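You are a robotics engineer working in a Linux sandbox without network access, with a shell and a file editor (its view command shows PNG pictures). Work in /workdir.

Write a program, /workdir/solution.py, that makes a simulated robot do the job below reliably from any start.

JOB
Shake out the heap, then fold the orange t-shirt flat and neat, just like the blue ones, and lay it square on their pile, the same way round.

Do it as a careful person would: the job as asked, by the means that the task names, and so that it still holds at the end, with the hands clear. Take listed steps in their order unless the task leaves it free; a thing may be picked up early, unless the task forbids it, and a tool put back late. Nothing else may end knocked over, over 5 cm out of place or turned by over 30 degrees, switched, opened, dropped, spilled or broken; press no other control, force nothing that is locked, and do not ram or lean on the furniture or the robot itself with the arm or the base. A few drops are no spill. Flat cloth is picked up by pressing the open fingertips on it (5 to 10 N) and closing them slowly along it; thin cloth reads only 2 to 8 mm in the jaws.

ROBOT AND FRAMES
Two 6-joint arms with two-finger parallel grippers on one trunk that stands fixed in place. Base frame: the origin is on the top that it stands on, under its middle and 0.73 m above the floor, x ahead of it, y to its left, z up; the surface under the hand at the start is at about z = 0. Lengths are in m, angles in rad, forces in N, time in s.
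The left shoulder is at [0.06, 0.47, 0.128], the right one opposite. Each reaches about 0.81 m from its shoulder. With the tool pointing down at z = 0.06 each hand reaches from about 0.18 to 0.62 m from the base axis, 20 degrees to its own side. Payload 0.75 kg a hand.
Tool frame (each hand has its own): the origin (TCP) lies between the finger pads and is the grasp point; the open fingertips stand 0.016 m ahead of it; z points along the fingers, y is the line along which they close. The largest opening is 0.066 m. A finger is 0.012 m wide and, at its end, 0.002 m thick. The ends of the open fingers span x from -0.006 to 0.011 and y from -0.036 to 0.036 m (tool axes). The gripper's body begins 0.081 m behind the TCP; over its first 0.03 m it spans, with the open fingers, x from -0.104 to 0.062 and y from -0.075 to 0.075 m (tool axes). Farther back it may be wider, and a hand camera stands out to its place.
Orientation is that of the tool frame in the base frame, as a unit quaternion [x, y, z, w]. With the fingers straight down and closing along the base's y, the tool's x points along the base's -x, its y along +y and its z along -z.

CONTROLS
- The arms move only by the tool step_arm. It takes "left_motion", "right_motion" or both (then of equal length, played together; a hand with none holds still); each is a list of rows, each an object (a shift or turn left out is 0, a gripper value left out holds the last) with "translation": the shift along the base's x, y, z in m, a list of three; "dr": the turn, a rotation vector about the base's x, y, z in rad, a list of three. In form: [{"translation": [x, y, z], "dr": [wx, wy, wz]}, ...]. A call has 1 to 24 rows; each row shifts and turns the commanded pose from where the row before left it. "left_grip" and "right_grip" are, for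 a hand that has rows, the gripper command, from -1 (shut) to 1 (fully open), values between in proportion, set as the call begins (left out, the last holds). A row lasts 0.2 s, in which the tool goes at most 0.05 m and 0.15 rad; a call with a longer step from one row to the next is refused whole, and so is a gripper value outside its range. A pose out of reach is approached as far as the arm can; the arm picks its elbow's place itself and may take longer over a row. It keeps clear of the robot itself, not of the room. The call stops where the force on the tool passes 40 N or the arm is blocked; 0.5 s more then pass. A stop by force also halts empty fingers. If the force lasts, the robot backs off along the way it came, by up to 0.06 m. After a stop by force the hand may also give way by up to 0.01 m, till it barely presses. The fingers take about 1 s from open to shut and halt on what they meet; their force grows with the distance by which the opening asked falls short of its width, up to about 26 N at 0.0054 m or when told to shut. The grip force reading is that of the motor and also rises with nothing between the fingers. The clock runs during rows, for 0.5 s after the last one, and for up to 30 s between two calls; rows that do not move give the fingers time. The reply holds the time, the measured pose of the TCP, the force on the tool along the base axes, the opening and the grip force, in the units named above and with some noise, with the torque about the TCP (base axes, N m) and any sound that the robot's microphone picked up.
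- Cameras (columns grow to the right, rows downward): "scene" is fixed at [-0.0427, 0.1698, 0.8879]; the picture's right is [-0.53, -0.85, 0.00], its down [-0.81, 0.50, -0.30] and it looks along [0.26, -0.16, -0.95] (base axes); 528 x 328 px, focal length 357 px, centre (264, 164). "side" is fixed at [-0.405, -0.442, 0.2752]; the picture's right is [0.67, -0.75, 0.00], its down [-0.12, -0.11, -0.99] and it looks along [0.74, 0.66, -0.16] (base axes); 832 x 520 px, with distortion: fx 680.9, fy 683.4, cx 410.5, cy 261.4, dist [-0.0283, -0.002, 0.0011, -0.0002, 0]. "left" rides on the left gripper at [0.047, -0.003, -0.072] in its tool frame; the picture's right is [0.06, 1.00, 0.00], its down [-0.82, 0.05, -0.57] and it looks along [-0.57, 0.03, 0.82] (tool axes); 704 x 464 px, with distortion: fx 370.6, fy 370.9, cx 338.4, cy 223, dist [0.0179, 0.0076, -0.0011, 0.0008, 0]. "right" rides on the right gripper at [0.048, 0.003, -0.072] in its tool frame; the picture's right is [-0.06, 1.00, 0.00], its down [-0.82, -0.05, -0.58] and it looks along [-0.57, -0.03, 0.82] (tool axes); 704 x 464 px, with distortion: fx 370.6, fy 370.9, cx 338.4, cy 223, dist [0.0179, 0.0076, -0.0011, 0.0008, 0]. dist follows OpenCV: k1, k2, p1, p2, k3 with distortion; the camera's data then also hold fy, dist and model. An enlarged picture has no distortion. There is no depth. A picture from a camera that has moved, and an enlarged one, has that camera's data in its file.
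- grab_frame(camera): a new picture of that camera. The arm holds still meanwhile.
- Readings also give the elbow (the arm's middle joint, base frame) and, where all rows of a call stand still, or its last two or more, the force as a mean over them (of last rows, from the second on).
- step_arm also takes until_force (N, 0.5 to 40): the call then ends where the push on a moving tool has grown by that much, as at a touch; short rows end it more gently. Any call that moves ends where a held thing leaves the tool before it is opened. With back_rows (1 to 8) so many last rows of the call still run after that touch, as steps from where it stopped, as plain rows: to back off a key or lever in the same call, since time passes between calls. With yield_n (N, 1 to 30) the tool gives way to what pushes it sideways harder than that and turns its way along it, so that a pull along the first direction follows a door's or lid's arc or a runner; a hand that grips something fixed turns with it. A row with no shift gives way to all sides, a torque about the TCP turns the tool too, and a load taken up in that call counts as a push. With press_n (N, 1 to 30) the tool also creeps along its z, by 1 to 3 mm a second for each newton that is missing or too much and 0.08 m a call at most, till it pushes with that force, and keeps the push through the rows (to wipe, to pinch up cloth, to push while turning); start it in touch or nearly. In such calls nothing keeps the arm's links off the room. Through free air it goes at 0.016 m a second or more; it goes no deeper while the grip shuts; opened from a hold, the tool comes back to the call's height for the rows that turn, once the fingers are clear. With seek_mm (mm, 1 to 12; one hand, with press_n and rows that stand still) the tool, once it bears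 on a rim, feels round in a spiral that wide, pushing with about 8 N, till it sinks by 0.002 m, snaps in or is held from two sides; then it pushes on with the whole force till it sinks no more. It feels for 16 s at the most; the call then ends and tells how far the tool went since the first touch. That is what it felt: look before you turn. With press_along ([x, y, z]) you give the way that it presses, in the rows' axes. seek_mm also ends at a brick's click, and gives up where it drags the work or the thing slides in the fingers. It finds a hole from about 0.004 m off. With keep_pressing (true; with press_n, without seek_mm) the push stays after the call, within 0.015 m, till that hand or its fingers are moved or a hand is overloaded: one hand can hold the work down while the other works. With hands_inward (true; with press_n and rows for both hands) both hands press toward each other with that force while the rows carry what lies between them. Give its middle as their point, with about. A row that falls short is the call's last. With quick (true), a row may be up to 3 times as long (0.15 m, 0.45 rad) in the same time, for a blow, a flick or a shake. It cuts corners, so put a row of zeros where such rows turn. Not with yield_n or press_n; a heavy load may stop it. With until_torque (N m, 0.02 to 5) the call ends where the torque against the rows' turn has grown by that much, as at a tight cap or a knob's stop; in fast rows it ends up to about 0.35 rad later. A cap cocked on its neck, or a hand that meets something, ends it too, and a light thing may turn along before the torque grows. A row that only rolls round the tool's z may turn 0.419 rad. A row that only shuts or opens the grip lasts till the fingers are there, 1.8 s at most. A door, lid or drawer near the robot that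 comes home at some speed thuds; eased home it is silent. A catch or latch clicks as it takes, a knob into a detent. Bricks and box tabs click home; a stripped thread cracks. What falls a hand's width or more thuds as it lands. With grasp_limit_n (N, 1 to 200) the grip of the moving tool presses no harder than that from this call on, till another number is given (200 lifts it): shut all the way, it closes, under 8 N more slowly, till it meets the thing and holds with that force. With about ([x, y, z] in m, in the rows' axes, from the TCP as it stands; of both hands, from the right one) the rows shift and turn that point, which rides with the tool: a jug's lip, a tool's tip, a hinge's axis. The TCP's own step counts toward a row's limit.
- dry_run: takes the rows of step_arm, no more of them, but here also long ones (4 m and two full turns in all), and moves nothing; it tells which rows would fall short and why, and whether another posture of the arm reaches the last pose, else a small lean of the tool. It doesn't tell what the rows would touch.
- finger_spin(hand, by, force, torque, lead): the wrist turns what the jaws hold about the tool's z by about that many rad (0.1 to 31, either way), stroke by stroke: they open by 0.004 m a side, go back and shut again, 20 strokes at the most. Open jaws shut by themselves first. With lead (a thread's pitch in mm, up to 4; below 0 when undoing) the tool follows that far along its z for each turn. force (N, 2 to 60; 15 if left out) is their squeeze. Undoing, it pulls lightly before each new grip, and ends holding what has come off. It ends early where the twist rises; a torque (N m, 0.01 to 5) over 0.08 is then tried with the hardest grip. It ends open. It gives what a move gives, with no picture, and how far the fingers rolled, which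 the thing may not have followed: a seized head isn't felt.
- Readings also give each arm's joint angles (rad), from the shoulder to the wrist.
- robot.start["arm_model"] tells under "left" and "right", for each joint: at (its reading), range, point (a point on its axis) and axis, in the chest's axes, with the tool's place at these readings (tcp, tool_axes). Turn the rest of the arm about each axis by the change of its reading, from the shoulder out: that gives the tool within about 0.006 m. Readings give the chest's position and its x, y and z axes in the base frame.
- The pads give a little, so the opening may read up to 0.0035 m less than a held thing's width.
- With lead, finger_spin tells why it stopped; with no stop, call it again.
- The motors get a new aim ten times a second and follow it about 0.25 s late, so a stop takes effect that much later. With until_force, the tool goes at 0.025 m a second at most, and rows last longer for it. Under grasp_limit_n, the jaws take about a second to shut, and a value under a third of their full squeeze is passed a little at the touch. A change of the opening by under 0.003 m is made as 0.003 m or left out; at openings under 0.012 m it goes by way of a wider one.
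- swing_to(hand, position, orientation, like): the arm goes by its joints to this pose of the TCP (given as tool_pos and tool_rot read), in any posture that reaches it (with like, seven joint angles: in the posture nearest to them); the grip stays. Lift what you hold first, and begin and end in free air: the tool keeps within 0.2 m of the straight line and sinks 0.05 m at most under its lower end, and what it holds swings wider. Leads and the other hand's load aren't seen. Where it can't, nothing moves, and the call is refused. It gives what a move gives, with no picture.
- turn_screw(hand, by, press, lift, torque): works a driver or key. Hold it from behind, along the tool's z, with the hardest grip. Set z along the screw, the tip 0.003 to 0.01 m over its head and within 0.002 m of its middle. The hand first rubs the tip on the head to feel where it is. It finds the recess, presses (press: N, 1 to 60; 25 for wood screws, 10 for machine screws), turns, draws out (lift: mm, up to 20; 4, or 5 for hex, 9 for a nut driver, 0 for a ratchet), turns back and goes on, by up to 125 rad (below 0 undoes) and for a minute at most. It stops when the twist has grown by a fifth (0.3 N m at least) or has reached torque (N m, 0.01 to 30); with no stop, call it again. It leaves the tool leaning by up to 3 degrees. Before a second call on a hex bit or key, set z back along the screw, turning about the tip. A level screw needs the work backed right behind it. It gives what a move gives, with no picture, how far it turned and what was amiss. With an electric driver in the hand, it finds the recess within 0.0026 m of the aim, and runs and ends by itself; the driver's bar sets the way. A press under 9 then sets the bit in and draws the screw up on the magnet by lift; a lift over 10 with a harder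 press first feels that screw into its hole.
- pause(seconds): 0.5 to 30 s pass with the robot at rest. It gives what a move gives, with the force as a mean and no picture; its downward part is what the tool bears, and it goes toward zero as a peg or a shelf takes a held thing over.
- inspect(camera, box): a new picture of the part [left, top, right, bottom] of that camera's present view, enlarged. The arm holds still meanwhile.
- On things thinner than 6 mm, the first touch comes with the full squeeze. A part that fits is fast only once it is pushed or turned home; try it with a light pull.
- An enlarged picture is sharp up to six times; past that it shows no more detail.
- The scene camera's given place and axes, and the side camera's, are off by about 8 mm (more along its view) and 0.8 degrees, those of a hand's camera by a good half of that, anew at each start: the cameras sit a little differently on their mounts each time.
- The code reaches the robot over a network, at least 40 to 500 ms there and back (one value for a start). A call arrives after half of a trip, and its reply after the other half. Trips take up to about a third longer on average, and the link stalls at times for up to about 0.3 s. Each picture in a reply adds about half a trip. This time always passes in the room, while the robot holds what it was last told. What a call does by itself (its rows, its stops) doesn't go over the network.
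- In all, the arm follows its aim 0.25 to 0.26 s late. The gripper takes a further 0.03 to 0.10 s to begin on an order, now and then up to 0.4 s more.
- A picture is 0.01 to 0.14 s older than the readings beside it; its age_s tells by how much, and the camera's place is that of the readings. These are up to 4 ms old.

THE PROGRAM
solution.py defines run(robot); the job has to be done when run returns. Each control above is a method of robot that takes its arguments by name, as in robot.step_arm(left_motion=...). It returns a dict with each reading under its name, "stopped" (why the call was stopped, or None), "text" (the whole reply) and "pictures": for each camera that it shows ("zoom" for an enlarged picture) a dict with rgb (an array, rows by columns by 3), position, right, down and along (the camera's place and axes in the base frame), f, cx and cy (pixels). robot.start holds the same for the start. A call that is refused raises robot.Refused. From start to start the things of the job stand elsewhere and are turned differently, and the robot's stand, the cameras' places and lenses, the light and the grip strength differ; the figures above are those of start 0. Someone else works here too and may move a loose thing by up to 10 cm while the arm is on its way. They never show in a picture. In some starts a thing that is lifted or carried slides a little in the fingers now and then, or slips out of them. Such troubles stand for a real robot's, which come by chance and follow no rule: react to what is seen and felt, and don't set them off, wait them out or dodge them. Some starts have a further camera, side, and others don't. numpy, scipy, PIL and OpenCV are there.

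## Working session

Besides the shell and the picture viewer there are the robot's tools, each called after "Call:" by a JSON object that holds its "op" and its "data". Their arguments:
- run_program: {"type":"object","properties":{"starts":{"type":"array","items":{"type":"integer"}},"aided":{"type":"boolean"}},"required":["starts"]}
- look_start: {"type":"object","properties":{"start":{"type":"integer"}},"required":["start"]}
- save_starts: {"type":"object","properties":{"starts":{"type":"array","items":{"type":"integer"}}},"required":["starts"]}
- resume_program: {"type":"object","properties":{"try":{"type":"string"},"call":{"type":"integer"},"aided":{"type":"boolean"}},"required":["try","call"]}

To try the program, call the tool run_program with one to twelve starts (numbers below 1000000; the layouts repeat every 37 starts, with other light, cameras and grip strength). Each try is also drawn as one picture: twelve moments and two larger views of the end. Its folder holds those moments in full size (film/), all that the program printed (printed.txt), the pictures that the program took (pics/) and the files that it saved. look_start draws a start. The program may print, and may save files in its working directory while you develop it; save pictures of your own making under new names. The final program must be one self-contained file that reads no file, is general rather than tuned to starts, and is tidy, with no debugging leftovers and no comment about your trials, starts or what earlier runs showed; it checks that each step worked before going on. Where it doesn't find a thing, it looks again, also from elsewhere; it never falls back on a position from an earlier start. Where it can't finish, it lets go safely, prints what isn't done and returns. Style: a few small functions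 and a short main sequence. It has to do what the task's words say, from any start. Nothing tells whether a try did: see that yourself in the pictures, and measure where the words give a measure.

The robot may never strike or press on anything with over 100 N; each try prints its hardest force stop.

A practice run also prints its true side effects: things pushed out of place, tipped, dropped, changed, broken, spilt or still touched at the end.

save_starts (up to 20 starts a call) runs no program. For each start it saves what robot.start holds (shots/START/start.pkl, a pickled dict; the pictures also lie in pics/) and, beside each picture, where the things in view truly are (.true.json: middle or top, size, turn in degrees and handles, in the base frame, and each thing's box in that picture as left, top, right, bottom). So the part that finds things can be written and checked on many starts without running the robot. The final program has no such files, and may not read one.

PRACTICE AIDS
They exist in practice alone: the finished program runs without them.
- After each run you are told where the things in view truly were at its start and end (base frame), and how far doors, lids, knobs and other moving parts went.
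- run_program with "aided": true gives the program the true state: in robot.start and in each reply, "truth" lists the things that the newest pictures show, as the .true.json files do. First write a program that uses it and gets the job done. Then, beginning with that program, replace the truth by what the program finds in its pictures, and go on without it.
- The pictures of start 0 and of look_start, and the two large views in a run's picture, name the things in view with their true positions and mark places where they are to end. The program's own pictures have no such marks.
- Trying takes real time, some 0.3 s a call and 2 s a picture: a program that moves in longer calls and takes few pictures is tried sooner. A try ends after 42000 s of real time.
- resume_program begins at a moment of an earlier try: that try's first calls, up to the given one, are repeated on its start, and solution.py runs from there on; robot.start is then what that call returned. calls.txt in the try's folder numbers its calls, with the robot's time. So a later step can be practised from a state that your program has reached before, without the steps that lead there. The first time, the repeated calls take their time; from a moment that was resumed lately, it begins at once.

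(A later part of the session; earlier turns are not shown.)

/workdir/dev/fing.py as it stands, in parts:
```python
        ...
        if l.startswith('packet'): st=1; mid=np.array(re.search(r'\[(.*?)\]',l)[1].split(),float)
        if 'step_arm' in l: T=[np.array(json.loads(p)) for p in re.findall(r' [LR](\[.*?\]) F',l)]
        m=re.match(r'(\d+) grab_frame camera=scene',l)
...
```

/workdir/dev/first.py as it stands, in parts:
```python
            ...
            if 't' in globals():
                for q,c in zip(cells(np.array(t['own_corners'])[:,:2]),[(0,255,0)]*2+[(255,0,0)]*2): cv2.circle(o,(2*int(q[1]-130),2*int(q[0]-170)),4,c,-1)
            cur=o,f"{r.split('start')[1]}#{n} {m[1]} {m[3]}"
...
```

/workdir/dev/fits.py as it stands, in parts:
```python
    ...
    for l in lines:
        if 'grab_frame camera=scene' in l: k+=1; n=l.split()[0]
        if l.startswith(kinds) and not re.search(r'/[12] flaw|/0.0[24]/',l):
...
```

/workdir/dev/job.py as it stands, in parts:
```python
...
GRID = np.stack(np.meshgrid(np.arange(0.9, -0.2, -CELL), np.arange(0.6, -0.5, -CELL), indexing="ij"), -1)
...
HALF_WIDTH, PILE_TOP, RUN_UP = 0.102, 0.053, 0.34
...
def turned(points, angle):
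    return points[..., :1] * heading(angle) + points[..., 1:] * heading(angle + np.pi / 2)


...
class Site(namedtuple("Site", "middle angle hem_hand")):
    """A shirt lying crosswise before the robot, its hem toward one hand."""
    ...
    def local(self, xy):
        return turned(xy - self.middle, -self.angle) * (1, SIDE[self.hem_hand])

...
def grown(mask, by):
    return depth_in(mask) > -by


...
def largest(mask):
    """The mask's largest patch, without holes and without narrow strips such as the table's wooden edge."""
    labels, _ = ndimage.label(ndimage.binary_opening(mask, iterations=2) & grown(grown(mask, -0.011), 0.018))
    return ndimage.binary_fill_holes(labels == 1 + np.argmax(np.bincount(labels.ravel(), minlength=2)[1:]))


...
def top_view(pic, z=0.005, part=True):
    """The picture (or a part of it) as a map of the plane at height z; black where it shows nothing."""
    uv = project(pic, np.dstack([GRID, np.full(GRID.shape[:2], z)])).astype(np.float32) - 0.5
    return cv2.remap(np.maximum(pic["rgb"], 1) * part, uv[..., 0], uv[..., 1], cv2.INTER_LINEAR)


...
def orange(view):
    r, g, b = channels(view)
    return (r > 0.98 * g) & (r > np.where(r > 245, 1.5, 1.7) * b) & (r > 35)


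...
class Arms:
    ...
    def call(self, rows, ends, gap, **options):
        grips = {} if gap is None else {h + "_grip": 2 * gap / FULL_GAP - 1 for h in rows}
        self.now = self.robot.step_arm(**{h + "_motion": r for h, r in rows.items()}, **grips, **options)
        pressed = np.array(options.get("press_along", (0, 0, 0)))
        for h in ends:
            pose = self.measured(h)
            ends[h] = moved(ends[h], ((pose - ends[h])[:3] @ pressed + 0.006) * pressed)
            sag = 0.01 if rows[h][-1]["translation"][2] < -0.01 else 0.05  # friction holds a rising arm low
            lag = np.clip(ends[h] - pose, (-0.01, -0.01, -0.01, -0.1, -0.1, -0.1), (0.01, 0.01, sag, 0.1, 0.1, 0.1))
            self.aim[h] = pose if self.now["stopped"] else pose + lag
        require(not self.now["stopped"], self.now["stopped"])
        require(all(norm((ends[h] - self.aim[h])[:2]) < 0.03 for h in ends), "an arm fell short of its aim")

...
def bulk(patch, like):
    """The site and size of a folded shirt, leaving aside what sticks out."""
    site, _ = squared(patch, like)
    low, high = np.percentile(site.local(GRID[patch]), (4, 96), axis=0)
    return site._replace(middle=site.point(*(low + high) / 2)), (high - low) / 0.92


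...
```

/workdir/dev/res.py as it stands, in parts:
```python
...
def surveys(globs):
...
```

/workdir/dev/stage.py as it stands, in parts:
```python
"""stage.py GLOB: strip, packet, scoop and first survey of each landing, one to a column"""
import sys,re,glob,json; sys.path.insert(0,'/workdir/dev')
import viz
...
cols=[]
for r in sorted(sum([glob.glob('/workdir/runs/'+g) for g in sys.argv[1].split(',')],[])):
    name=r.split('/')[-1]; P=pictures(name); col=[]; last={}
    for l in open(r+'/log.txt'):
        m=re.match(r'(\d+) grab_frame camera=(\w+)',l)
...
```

View /workdir/pics/m0.png

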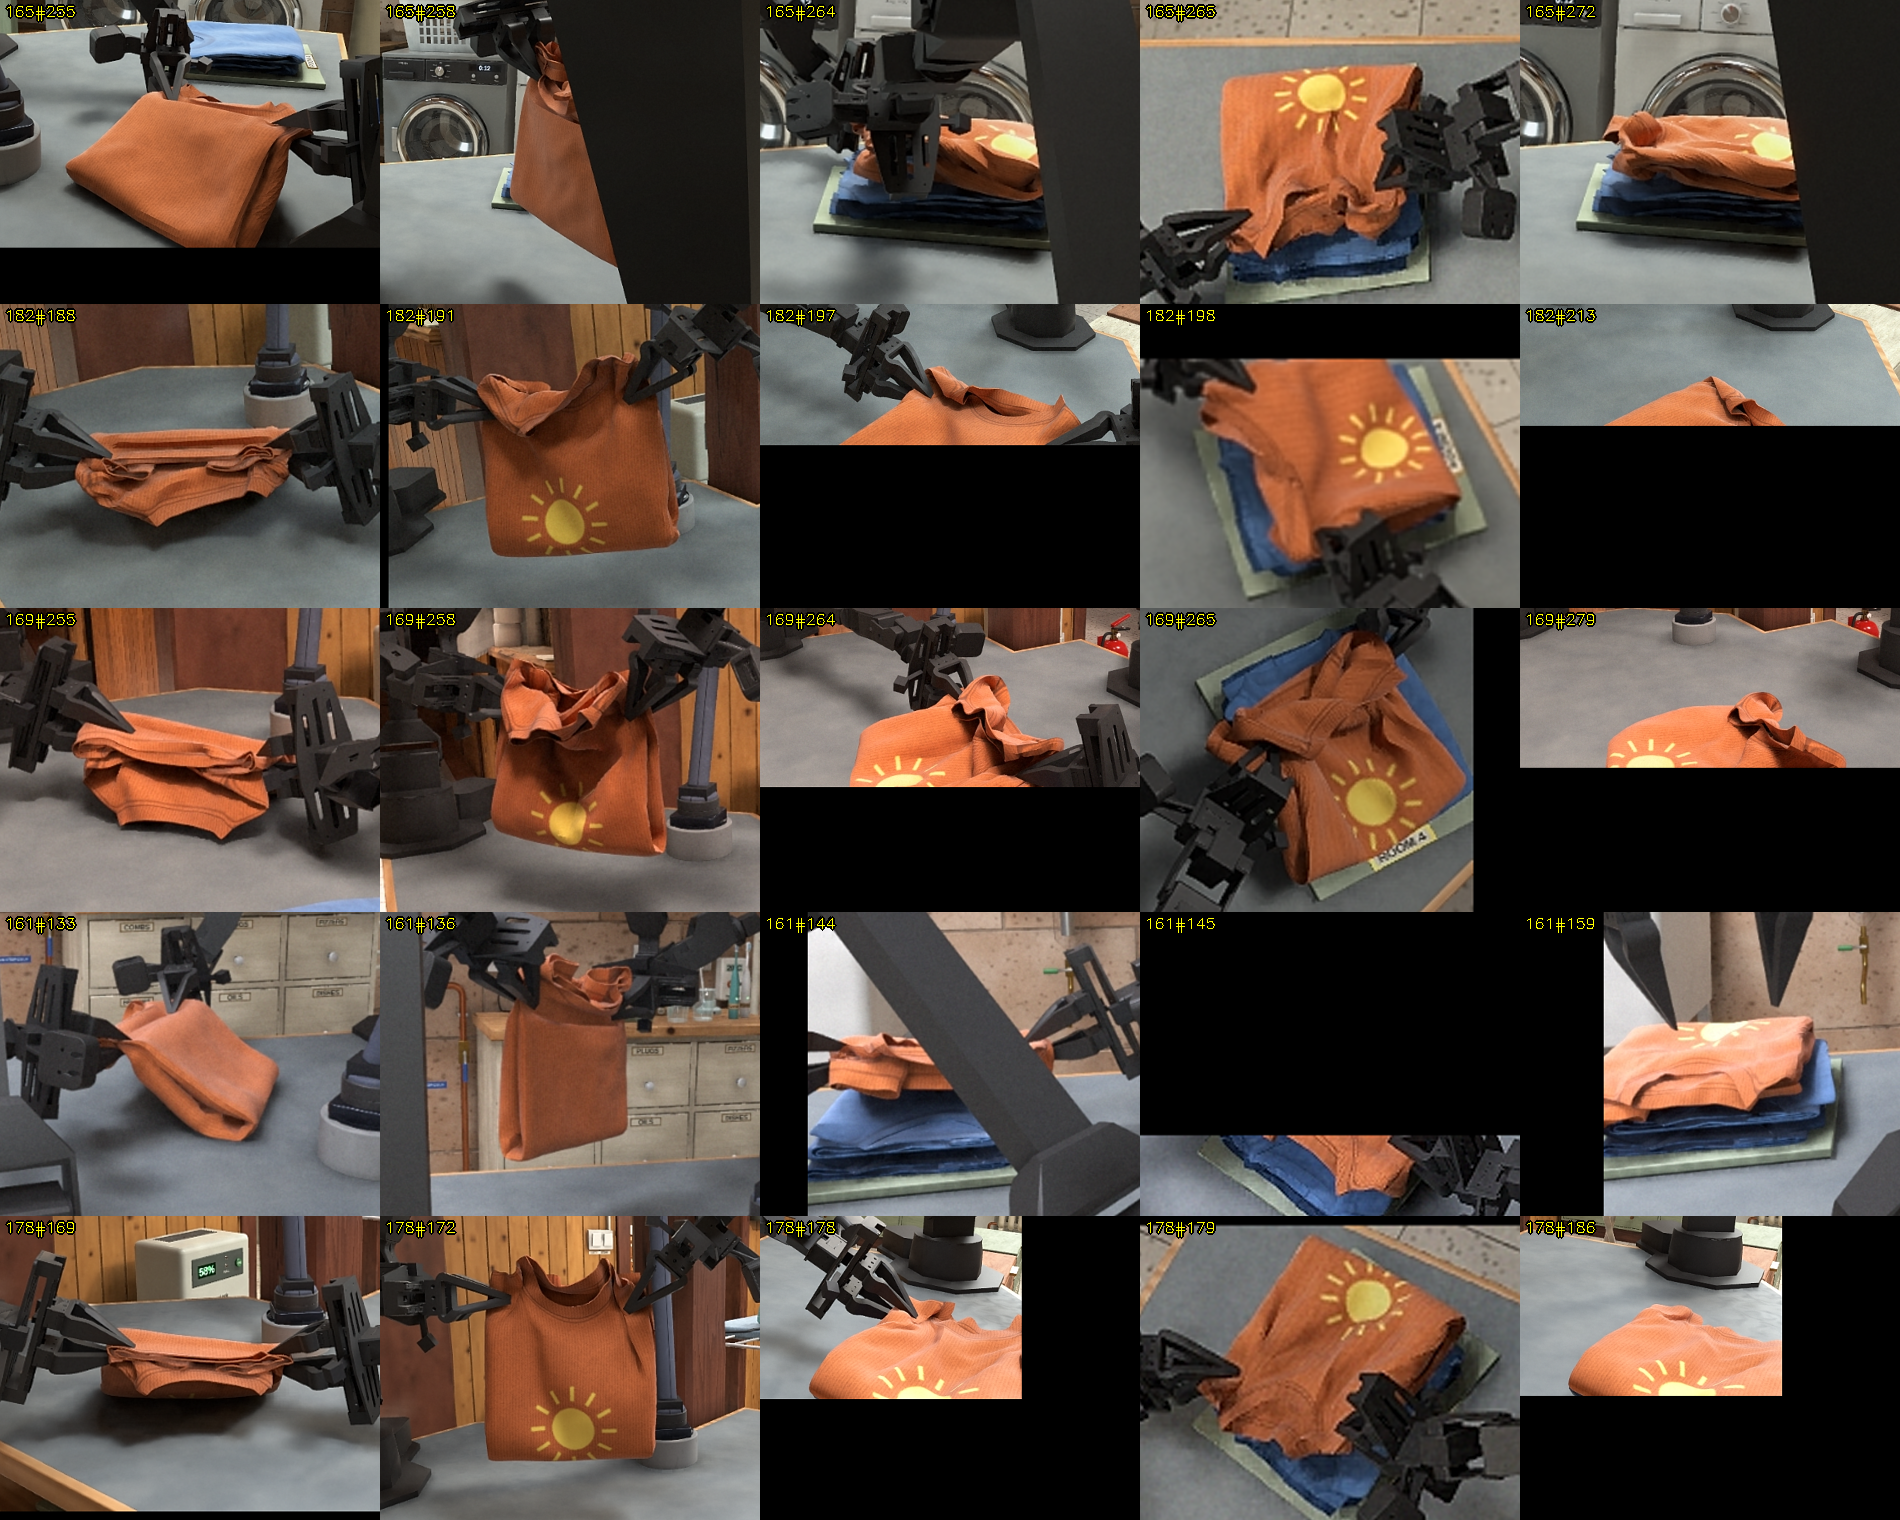

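```bash
cd /workdir; cat > dev/len.py <<'E'
import sys,glob,re,json; sys.path.insert(0,'/workdir/dev')
from job import *
def rect(t,ang):
    c=np.array(t['corners'])[:,:2]; q=turned(c-c.mean(0),-ang); a=np.sort(q[:,0]); b=np.sort(q[:,1])
    return '%.1fx%.1f'%(100*(a[2:].mean()-a[:2].mean()),100*(b[2:].mean()-b[:2].mean()))
for r in sorted(sum([glob.glob('/workdir/runs/'+g) for g in sys.argv[1].split(',')],[])):
    o=''
    for l in open(r+'/log.txt'):
        if 'TRUTH' in l: t=json.loads(l.split('TRUTH')[1])
        if 'BLUE' in l: B=json.loads(l.split('BLUE')[1])
        if 'step_arm' in l: G=re.findall(r' g=(\S+)',l); T=[np.array(json.loads(p)) for p in re.findall(r' [LR](\[.*?\]) F',l)]
        if l.startswith('way'): w=l[4:].strip()
        m=re.match(r'packet \[(.*?)\] (\S+) \[(.*?)\]',l)
        if m:
            ang=float(m[2])%np.pi; s=Site(np.array(t['neck'][:2]),ang,'left'); hem=s.local(np.array(t['own_corners'])[:2,:2]); hem=hem[np.argsort(-hem[:,0])]
            o='way %-22s pk %s true %s hem-neck L%.1f R%.1f'%(w,'%.1f'%(100*float(m[3].split()[1])),rect(t,ang),*(100*hem[:,1]))
        if 'left=5 right=5 left_grip=-1.0 right_grip=-1.0 w' in l: g=' grip-neck L%.1f R%.1f'%tuple(100*s.local(p[:2])[1] for p in T)
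        if l.startswith('result') and o:
            P=Site(np.array(B[0][:2]),np.radians(B[1]),'right'); q=P.local(np.array(t['corners'])[:,:2])
            print(r[14:].replace('start',''),o,g,'| res',rect(t,P.angle),'mid',(100*q.mean(0)).round(1),'neck',(100*P.local(np.array(t['neck'][:2]))).round(1),'h %.1f'%(100*t['top_z']-5.3)); o=''
E
python3 dev/len.py '045*,046*'
```

```text
045_125 way [-0.004 -0.372] -0.004 pk 24.9 true 19.8x21.2 hem-neck L3.6 R0.5  grip-neck L5.4 R3.1 | res 19.9x20.9 mid [0.9 2. ] neck [ 1.5 -8.9] h 3.9
045_136 way [-0.008 -0.38 ] 0.011  pk 24.7 true 18.7x21.6 hem-neck L1.9 R1.2  grip-neck L5.7 R5.7 | res 18.8x20.8 mid [1.2 0.4] neck [  0.5 -10.2] h 4.6
045_138 way [-0.026 -0.381] 0.025  pk 25.5 true 18.1x22.3 hem-neck L2.4 R2.1  grip-neck L6.5 R6.2 | res 19.3x19.9 mid [ 1.2 -0. ] neck [ -0.8 -11.3] h 4.8
045_142 way [ 0.012 -0.392] 0.015  pk 24.7 true 20.8x20.3 hem-neck L1.2 R-0.6  grip-neck L4.3 R3.9 | res 20.0x20.3 mid [-3.  -1.5] neck [ -1.5 -11.2] h 4.4
045_144 way [ 0.003 -0.364] -0.006 pk 25.4 true 20.7x21.4 hem-neck L4.6 R3.5  grip-neck L4.6 R4.5 | res 20.4x21.3 mid [-1.9  0.3] neck [ -0.7 -11. ] h 4.1
045_144 way [-0.013 -0.36 ] 0.007  pk 25.9 true 19.7x22.9 hem-neck L4.4 R3.4  grip-neck L4.9 R5.6 | res 19.9x21.7 mid [-0.7 -0.2] neck [  1.  -11.6] h 3.9
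045_147 way [ 0.003 -0.372] 0.01   pk 25.6 true 19.7x22.2 hem-neck L1.6 R2.5  grip-neck L6.8 R6.8 | res 18.6x22.2 mid [ 2.  -0.9] neck [  2.5 -11.6] h 3.6
046_148 way [ 0.022 -0.378] 0.009  pk 25.0 true 20.1x21.3 hem-neck L3.1 R0.2  grip-neck L4.1 R4.5 | res 19.3x21.7 mid [-2.4 -0.7] neck [ -4.7 -10.5] h 4.2
046_150 way [ 0.019 -0.349] -0.003 pk 25.9 true 20.5x22.2 hem-neck L1.7 R1.8  grip-neck L5.8 R5.3 | res 19.5x21.9 mid [ 0.4 -0. ] neck [  0.8 -10.2] h 4.2
046_153 way [-0.03  -0.386] 0.029  pk 25.8 true 18.4x21.9 hem-neck L2.3 R3.5  grip-neck L5.4 R6.4 | res 18.3x20.5 mid [0.9 2.4] neck [-0.3 -8.4] h 5.0
046_155 way [-0.033 -0.368] 0.035  pk 25.6 true 18.0x23.4 hem-neck L2.5 R1.7  grip-neck L3.9 R5.0 | res 16.5x19.6 mid [  8.8 -13.3] neck [  3.9 -22.8] h 4.3
046_158 way [ 0.001 -0.38 ] 0.014  pk 25.1 true 21.6x21.1 hem-neck L1.2 R1.0  grip-neck L4.5 R4.9 | res 21.9x20.0 mid [1.4 2.9] neck [ 1.7 -8.6] h 3.2
046_161 way [ 0.006 -0.366] 0.012  pk 24.4 true 19.2x21.5 hem-neck L-0.7 R0.5  grip-neck L5.9 R5.4 | res 18.4x22.0 mid [ 1.9 -1.2] neck [  1.8 -11.1] h 3.6
046_165 way [-0.002 -0.365] 0.029  pk 24.7 true 20.4x20.2 hem-neck L4.1 R1.1  grip-neck L3.9 R4.0 | res 20.7x19.3 mid [-1.3 -0.1] neck [ 0.7 -9. ] h 6.5
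046_169 way [-0.034 -0.357] 0.003  pk 26.5 true 20.9x22.8 hem-neck L4.3 R3.4  grip-neck L4.8 R7.9 | res 21.9x19.2 mid [-3.9  0.4] neck [-1.3 -4.9] h 7.9
046_178 way [-0.   -0.37] 0.019    pk 25.6 true 18.9x22.6 hem-neck L1.6 R1.8  grip-neck L5.1 R6.3 | res 18.2x21.4 mid [0.7 0.8] neck [ -1.  -11.1] h 4.2
046_182 way [-0.023 -0.369] 0.054  pk 26.1 true 18.9x21.6 hem-neck L2.8 R3.9  grip-neck L7.4 R5.1 | res 19.6x21.4 mid [ 1.6 -2.1] neck [  3.3 -12.9] h 4.8
```

```bash
cd /workdir; cat > dev/ext.py <<'E'
import sys; sys.path.insert(0,'/workdir/dev')
from res import *
np.set_printoptions(precision=1,suppress=True)
for name,pic,seen,l in surveys(sys.argv[1]):
    view=top_view(pic,PILE_TOP+0.015); cloth=grown(grown(largest(orange(view)),0.06),-0.06)|largest(orange(view)); site,size=bulk(cloth,seen); q=site.local(GRID[cloth]); p=seen.local(GRID[cloth])
    print(name,'bulk',100*size,'full',100*np.ptp(q,axis=0),'1-99',100*np.ptp(np.percentile(q,(1,99),axis=0),axis=0),'edges',100*p.min(0),100*p.max(0))
E
python3 dev/ext.py '045*,046*'; grep -h "^blue" runs/046*/log.txt | awk '{print $4,$5}' | tr '\n' ' '
```

```text
045_125#171 bulk [21.8 22.8] full [22.5 24.3] 1-99 [21.5 22.6] edges [-10.5 -10.7] [11.9 13.6]
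045_125#181 bulk [21.4 22.6] full [21.9 23.9] 1-99 [21.1 22.5] edges [-11.5 -13.2] [11.7 11.9]
045_125#191 bulk [21.8 22.6] full [22.2 23.9] 1-99 [21.4 22.5] edges [-11.4 -12.7] [11.9 12. ]
045_136#240 bulk [19.4 21.1] full [20.6 22.2] 1-99 [19.3 21. ] edges [-10.  -11.3] [10.6 12. ]
045_136#250 bulk [18.9 21.2] full [20.1 22.7] 1-99 [18.8 21.1] edges [-10.2 -12.1] [10.1 11.6]
045_138#161 bulk [20.1 21.1] full [21.4 23. ] 1-99 [20.  21.3] edges [-11.  -12.6] [12.3 11.6]
045_138#171 bulk [19.2 20.8] full [20.3 23.2] 1-99 [19.1 21.3] edges [-11.  -11.3] [11.6 11.7]
045_138#181 bulk [19.3 20.6] full [20.3 22.8] 1-99 [19.1 21.1] edges [-11.1 -11.3] [11.2 11.3]
045_142#252 bulk [21.1 20.8] full [22.  22.8] 1-99 [21.  21.1] edges [-14.  -12.7] [ 8.1 10.4]
045_142#262 bulk [20.7 20.9] full [22.6 22.5] 1-99 [20.8 20.9] edges [-12.  -11.4] [10.6 11.1]
045_144#148 bulk [21.2 22.1] full [21.9 23.8] 1-99 [20.9 22.1] edges [-12.9 -11.7] [ 9. 12.]
045_144#158 bulk [21.6 22.4] full [22.6 24. ] 1-99 [21.6 22.2] edges [-12.4 -12.1] [10.4 11.8]
045_144#168 bulk [21.8 22.3] full [22.8 23.9] 1-99 [21.7 22.1] edges [-11.2 -12.1] [11.8 11.6]
045_144#331 bulk [20.5 22.7] full [21.2 24.4] 1-99 [20.2 22.6] edges [-11.5 -12.6] [ 9.9 11.8]
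045_147#249 bulk [19.8 22.5] full [20.5 23.9] 1-99 [19.6 22.5] edges [ -8.2 -13.3] [12.  11.2]
045_147#259 bulk [19.7 22.5] full [20.3 24.3] 1-99 [19.5 22.6] edges [-10.3 -12.7] [10.3 11.8]
046_148#179 bulk [21.2 22.7] full [21.9 24.4] 1-99 [21.  22.6] edges [-13.4 -12.5] [ 9.1 11.8]
046_148#189 bulk [21.  22.4] full [21.9 24.5] 1-99 [20.7 22.4] edges [-12.5 -12.3] [10.1 11.7]
046_150#176 bulk [22.  22.6] full [23.2 24. ] 1-99 [21.9 22.6] edges [-11.7 -12.3] [11.7 12.3]
046_153#131 bulk [20.3 22.6] full [21.1 23.8] 1-99 [20.2 22.5] edges [-10.3 -10.8] [12.1 14.2]
046_153#141 bulk [20.3 22.2] full [21.1 23.5] 1-99 [20.2 22.1] edges [-11.1 -12.7] [10.  10.8]
046_155#221 bulk [16.7 19.9] full [17.6 21.4] 1-99 [16.6 20.1] edges [ -3.  -24.3] [16.9 -1.3]
046_158#197 bulk [22.2 20.8] full [23.5 22.6] 1-99 [22. 21.] edges [-11. -11.] [13.6 14.9]
046_161#157 bulk [19.2 21. ] full [19.6 22.6] 1-99 [18.9 21.2] edges [ -8.1 -12.6] [11.5 10. ]
046_161#167 bulk [19.2 21.4] full [19.6 23. ] 1-99 [18.8 21.5] edges [ -9.4 -12.3] [10.7 11. ]
046_165#270 bulk [21.8 21.2] full [23.1 23.3] 1-99 [21.6 21.6] edges [-12.6 -12.3] [10.2 11.4]
046_169#277 bulk [21.1 21.5] full [23.1 23.3] 1-99 [21.1 21.7] edges [-15.7 -12.1] [ 7.9 11.7]
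046_178#184 bulk [18.7 22.6] full [19.5 24.2] 1-99 [18.5 22.5] edges [-10.  -12.8] [11.8 13.2]
046_182#211 bulk [21.4 21.5] full [22.5 23.2] 1-99 [21.3 21.6] edges [ -9.7 -14. ] [12.5  9.8]
[0.226 0.201] [0.226 0.199] [0.2 0.226] [0.2 0.228] [0.2 0.227] [0.201 0.228] [0.228 0.201] ] [0.229 [0.199 0.225] [0.199 0.226] [0.192 0.223] [0.223 0.198] [0.227 0.203] [0.226 0.201] [0.2 0.23] [0.201 0.229] [0.196 0.222] [0.195 0.221] [0.192 0.226] [0.199 0.224] 
```

```bash
cd /workdir; timeout 250 python3 dev/fits.py '046_start164,046_start157,046_start165' 240 8 laid; cp pics/m0.png pics/m1.png; grep -vE "BLUE|TRUTH|grab_frame camera=(left|right)|^turn|^side" runs/046_start157/log.txt | awk '/^[0-9]+ /{n=$1} n>=44' | grep -E "^(tip|fit|SET|span|hold|sight)|grip=-1|scene" | sed -E 's/ F\[[^]]*\]//g; s/step_arm.*w=/w=/; s/grab_frame camera=//; s/ q=\S+ n=\S+//g' | cut -c1-100 | tr '\n' ';' | cut -c1-5500
```

```text
SETBACK stopped in row 16 (left hand): the held thing left the tool; the commanded pose is now the m;48 scene w=1194;49 scene w=1195;50 scene w=1195;54 w=1320 t=102.0 R[0.2752, -0.1359, 0.0284] g=0.0024;58 scene w=1394;tip [0.20911864 0.07430688];sight right [0.209 0.074] [-0.002 -0.016] 0.009;63 w=1498 t=121.2 R[0.2024, 0.0527, 0.0127] g=0.0036;65 scene w=1560;tip [0.15590288 0.04400029];sight left [0.156 0.044] [-0.008 -0.01 ] 0.03;70 w=1720 t=138.1 L[0.1425, 0.0345, 0.016] g=0.0042;span 0.443;76 scene w=1906;fit [0.053, -0.041, 4.466, 4.69, 0.016] 1.13 area 0.108 flaw 2.25 False;77 scene w=1923;78 scene w=1926;tip [ 0.3425957  -0.01367479];sight right [ 0.343 -0.014] [-0.002 -0.016] 0.006;83 w=2031 t=158.1 R[0.3344, -0.0307, 0.0142] g=0.0024;86 scene w=2123;tip [0.23331099 0.08270251];sight left [0.233 0.083] [-0.008 -0.01 ] 0.02;91 w=2246 t=171.5 L[0.2212, 0.0723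, 0.0168] g=0.0036;span 0.481;97 scene w=2462;fit [0.153, -0.066, 4.478, 4.748, 0.122] 0.34 area 0.137 flaw 0.69 False;sight right [ 0.398 -0.028] [-0.008 -0.034] 0.023;sight left [0.1   0.194] [-0.008 -0.012] 0.03;103 w=2617 t=193.9 L[0.0882, 0.1816, 0.0177] g=0.0028 R[0.3867, -0.0667, 0.0153] g=0.0018;hold True 0.374;107 scene w=2755;110 scene w=2812;fit [0.129, -0.011, 0.063, 3.102, 1.031] 1.33 area 0.125 flaw 2.66 False;111 scene w=2816;112 scene w=2818;tip [ 0.37145071 -0.16334281];sight right [ 0.371 -0.163] [-0.004 -0.016] 0.045;117 w=2920 t=215.0 R[0.3639, -0.1797, 0.0158] g=0.0032;120 scene w=3018;tip [0.11850478 0.04800796];sight left [0.119 0.048] [-0.01 -0.01] 0.002;125 w=3229 t=232.7 L[0.107, 0.0364, 0.0155] g=0.0042;span 0.447;131 scene w=3393;fit [0.155, -0.056, 4.474, 4.677, 0.102] 0.67 area 0.121 flaw 1.34 False;sight right [ 0.3   -0.254] [ 0.    -0.018] 0.083;sight left [ 0.006 -0.236] [-0.006 -0.008] 0.068;137 w=3459 t=254.7 L[0.0135, -0.2288, 0.0373] g=0.0 R[0.2992, -0.2746, 0.0163] g=0.0022 !! the left ;sight left [ 0.01  -0.236] [-0.008 -0.009] 0.079;143 w=3553 t=260.7 L[0.011, -0.2372, 0.0404] g=0.0 !! left hand out of reach, approached as far as t;sight left [ 0.014 -0.237] [-0.015 -0.01 ] 0.127;149 w=3639 t=266.2 L[0.009, -0.2375, 0.056] g=0.0 !! left hand out of reach, approached as far as th;152 scene w=3673;fit [0.157, -0.062, 4.454, 4.672, 0.104] 0.65 area 0.123 flaw 1.31 False;sight right [ 0.294 -0.26 ] [ 0.    -0.018] 0.088;sight left [-0.    -0.234] [-0.009 -0.014] 0.089;158 w=3740 t=281.4 L[0.0112, -0.2329, 0.0381] g=0.0 R[0.2931, -0.283, 0.0161] g=0.0022 !! the left f;sight left [ 0.004 -0.235] [-0.011 -0.015] 0.096;164 w=3828 t=287.2 L[0.0034, -0.2283, 0.0705] g=0.0 !! left hand out of reach, approached as far as ;sight left [ 0.008 -0.236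] [-0.011 -0.015] 0.108;170 w=3910 t=292.5 L[0.0047, -0.22, 0.0707] g=0.0 !! left hand out of reach, approached as far as th;173 scene w=3952;fit [0.162, -0.066, 4.425, 4.675, 0.105] 0.57 area 0.124 flaw 1.14 False;sight right [ 0.286 -0.268] [-0.002 -0.02 ] 0.093;sight left [ 0.004 -0.23 ] [-0.01  -0.015] 0.115;179 w=4029 t=307.7 L[0.0136, -0.2276, 0.0253] g=0.0 R[0.2849, -0.2915, 0.0163] g=0.002 !! the left f;sight left [ 0.008 -0.232] [-0.01  -0.014] 0.083;185 w=4123 t=313.6 L[0.005, -0.2378, 0.063] g=0.0 !! left hand out of reach, approached as far as th;sight left [ 0.011 -0.233] [-0.008 -0.013] 0.091;191 w=4205 t=318.9 L[0.0075, -0.2375, 0.0552] g=0.0 !! left hand out of reach, approached as far as ;194 scene w=4245;195 scene w=4245;tip [ 0.40907539 -0.03423321];sight right [ 0.409 -0.034] [-0.004 -0.016] 0.026;200 w=4294 t=331.2 R[0.403, -0.0477, 0.0146] g=0.0032;203 scene w=4363;tip [0.09308687 0.04603696];sight left [0.093 0.046] [-0.012 -0.011] 0.024;208 w=4511 t=347.3 L[0.0837, 0.0307, 0.0268] g=0.0 !! left hand out of reach, approached as far as t;sight left [0.094 0.042] [-0.018 -0.009] 0.027;214 w=4582 t=352.8 L[0.0773, 0.0309, 0.0431] g=0.0 !! left hand out of reach, approached as far as t;sight left [0.094 0.038] [-0.016 -0.011] 0.025;220 w=4646 t=358.5 L[0.0751, 0.0249, 0.0686] g=0.0 !! left hand out of reach, approached as far as t;223 scene w=4685;tip [0.09368592 0.04016823];sight left [0.094 0.04 ] [-0.01  -0.009] 0.029;228 w=4745 t=367.8 L[0.0782, 0.0312, 0.0413] g=0.0 !! left hand out of reach, approached as far as t;sight left [0.094 0.036] [-0.012 -0.009] 0.028;234 w=4801 t=373.4 L[0.0796, 0.0303, 0.0416] g=0.0 !! left hand out of reach, approached as far as t;sight left [0.094 0.032] [-0.01  -0.011] 0.021;240 w=4856 t=378.9 L[0.078, 0.0254, 0.054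] g=0.0 !! left hand out of reach, approached as far as the;243 scene w=4889;tip [0.09367378 0.04017001];sight left [0.094 0.04 ] [-0.01  -0.011] 0.026;248 w=4953 t=388.4 L[0.0826, 0.0354, 0.0276] g=0.0 !! left hand out of reach, approached as far as t;sight left [0.094 0.036] [-0.012 -0.011] 0.019;254 w=5024 t=394.6 L[0.081, 0.0309, 0.0351] g=0.0 !! left hand out of reach, approached as far as th;sight left [0.094 0.032] [-0.012 -0.007] 0.023;260 w=5091 t=400.4 L[0.0817, 0.0311, 0.0311] g=0.0 !! left hand out of reach, approached as far as t;SETBACK the end of the shirt could not be picked up;
```

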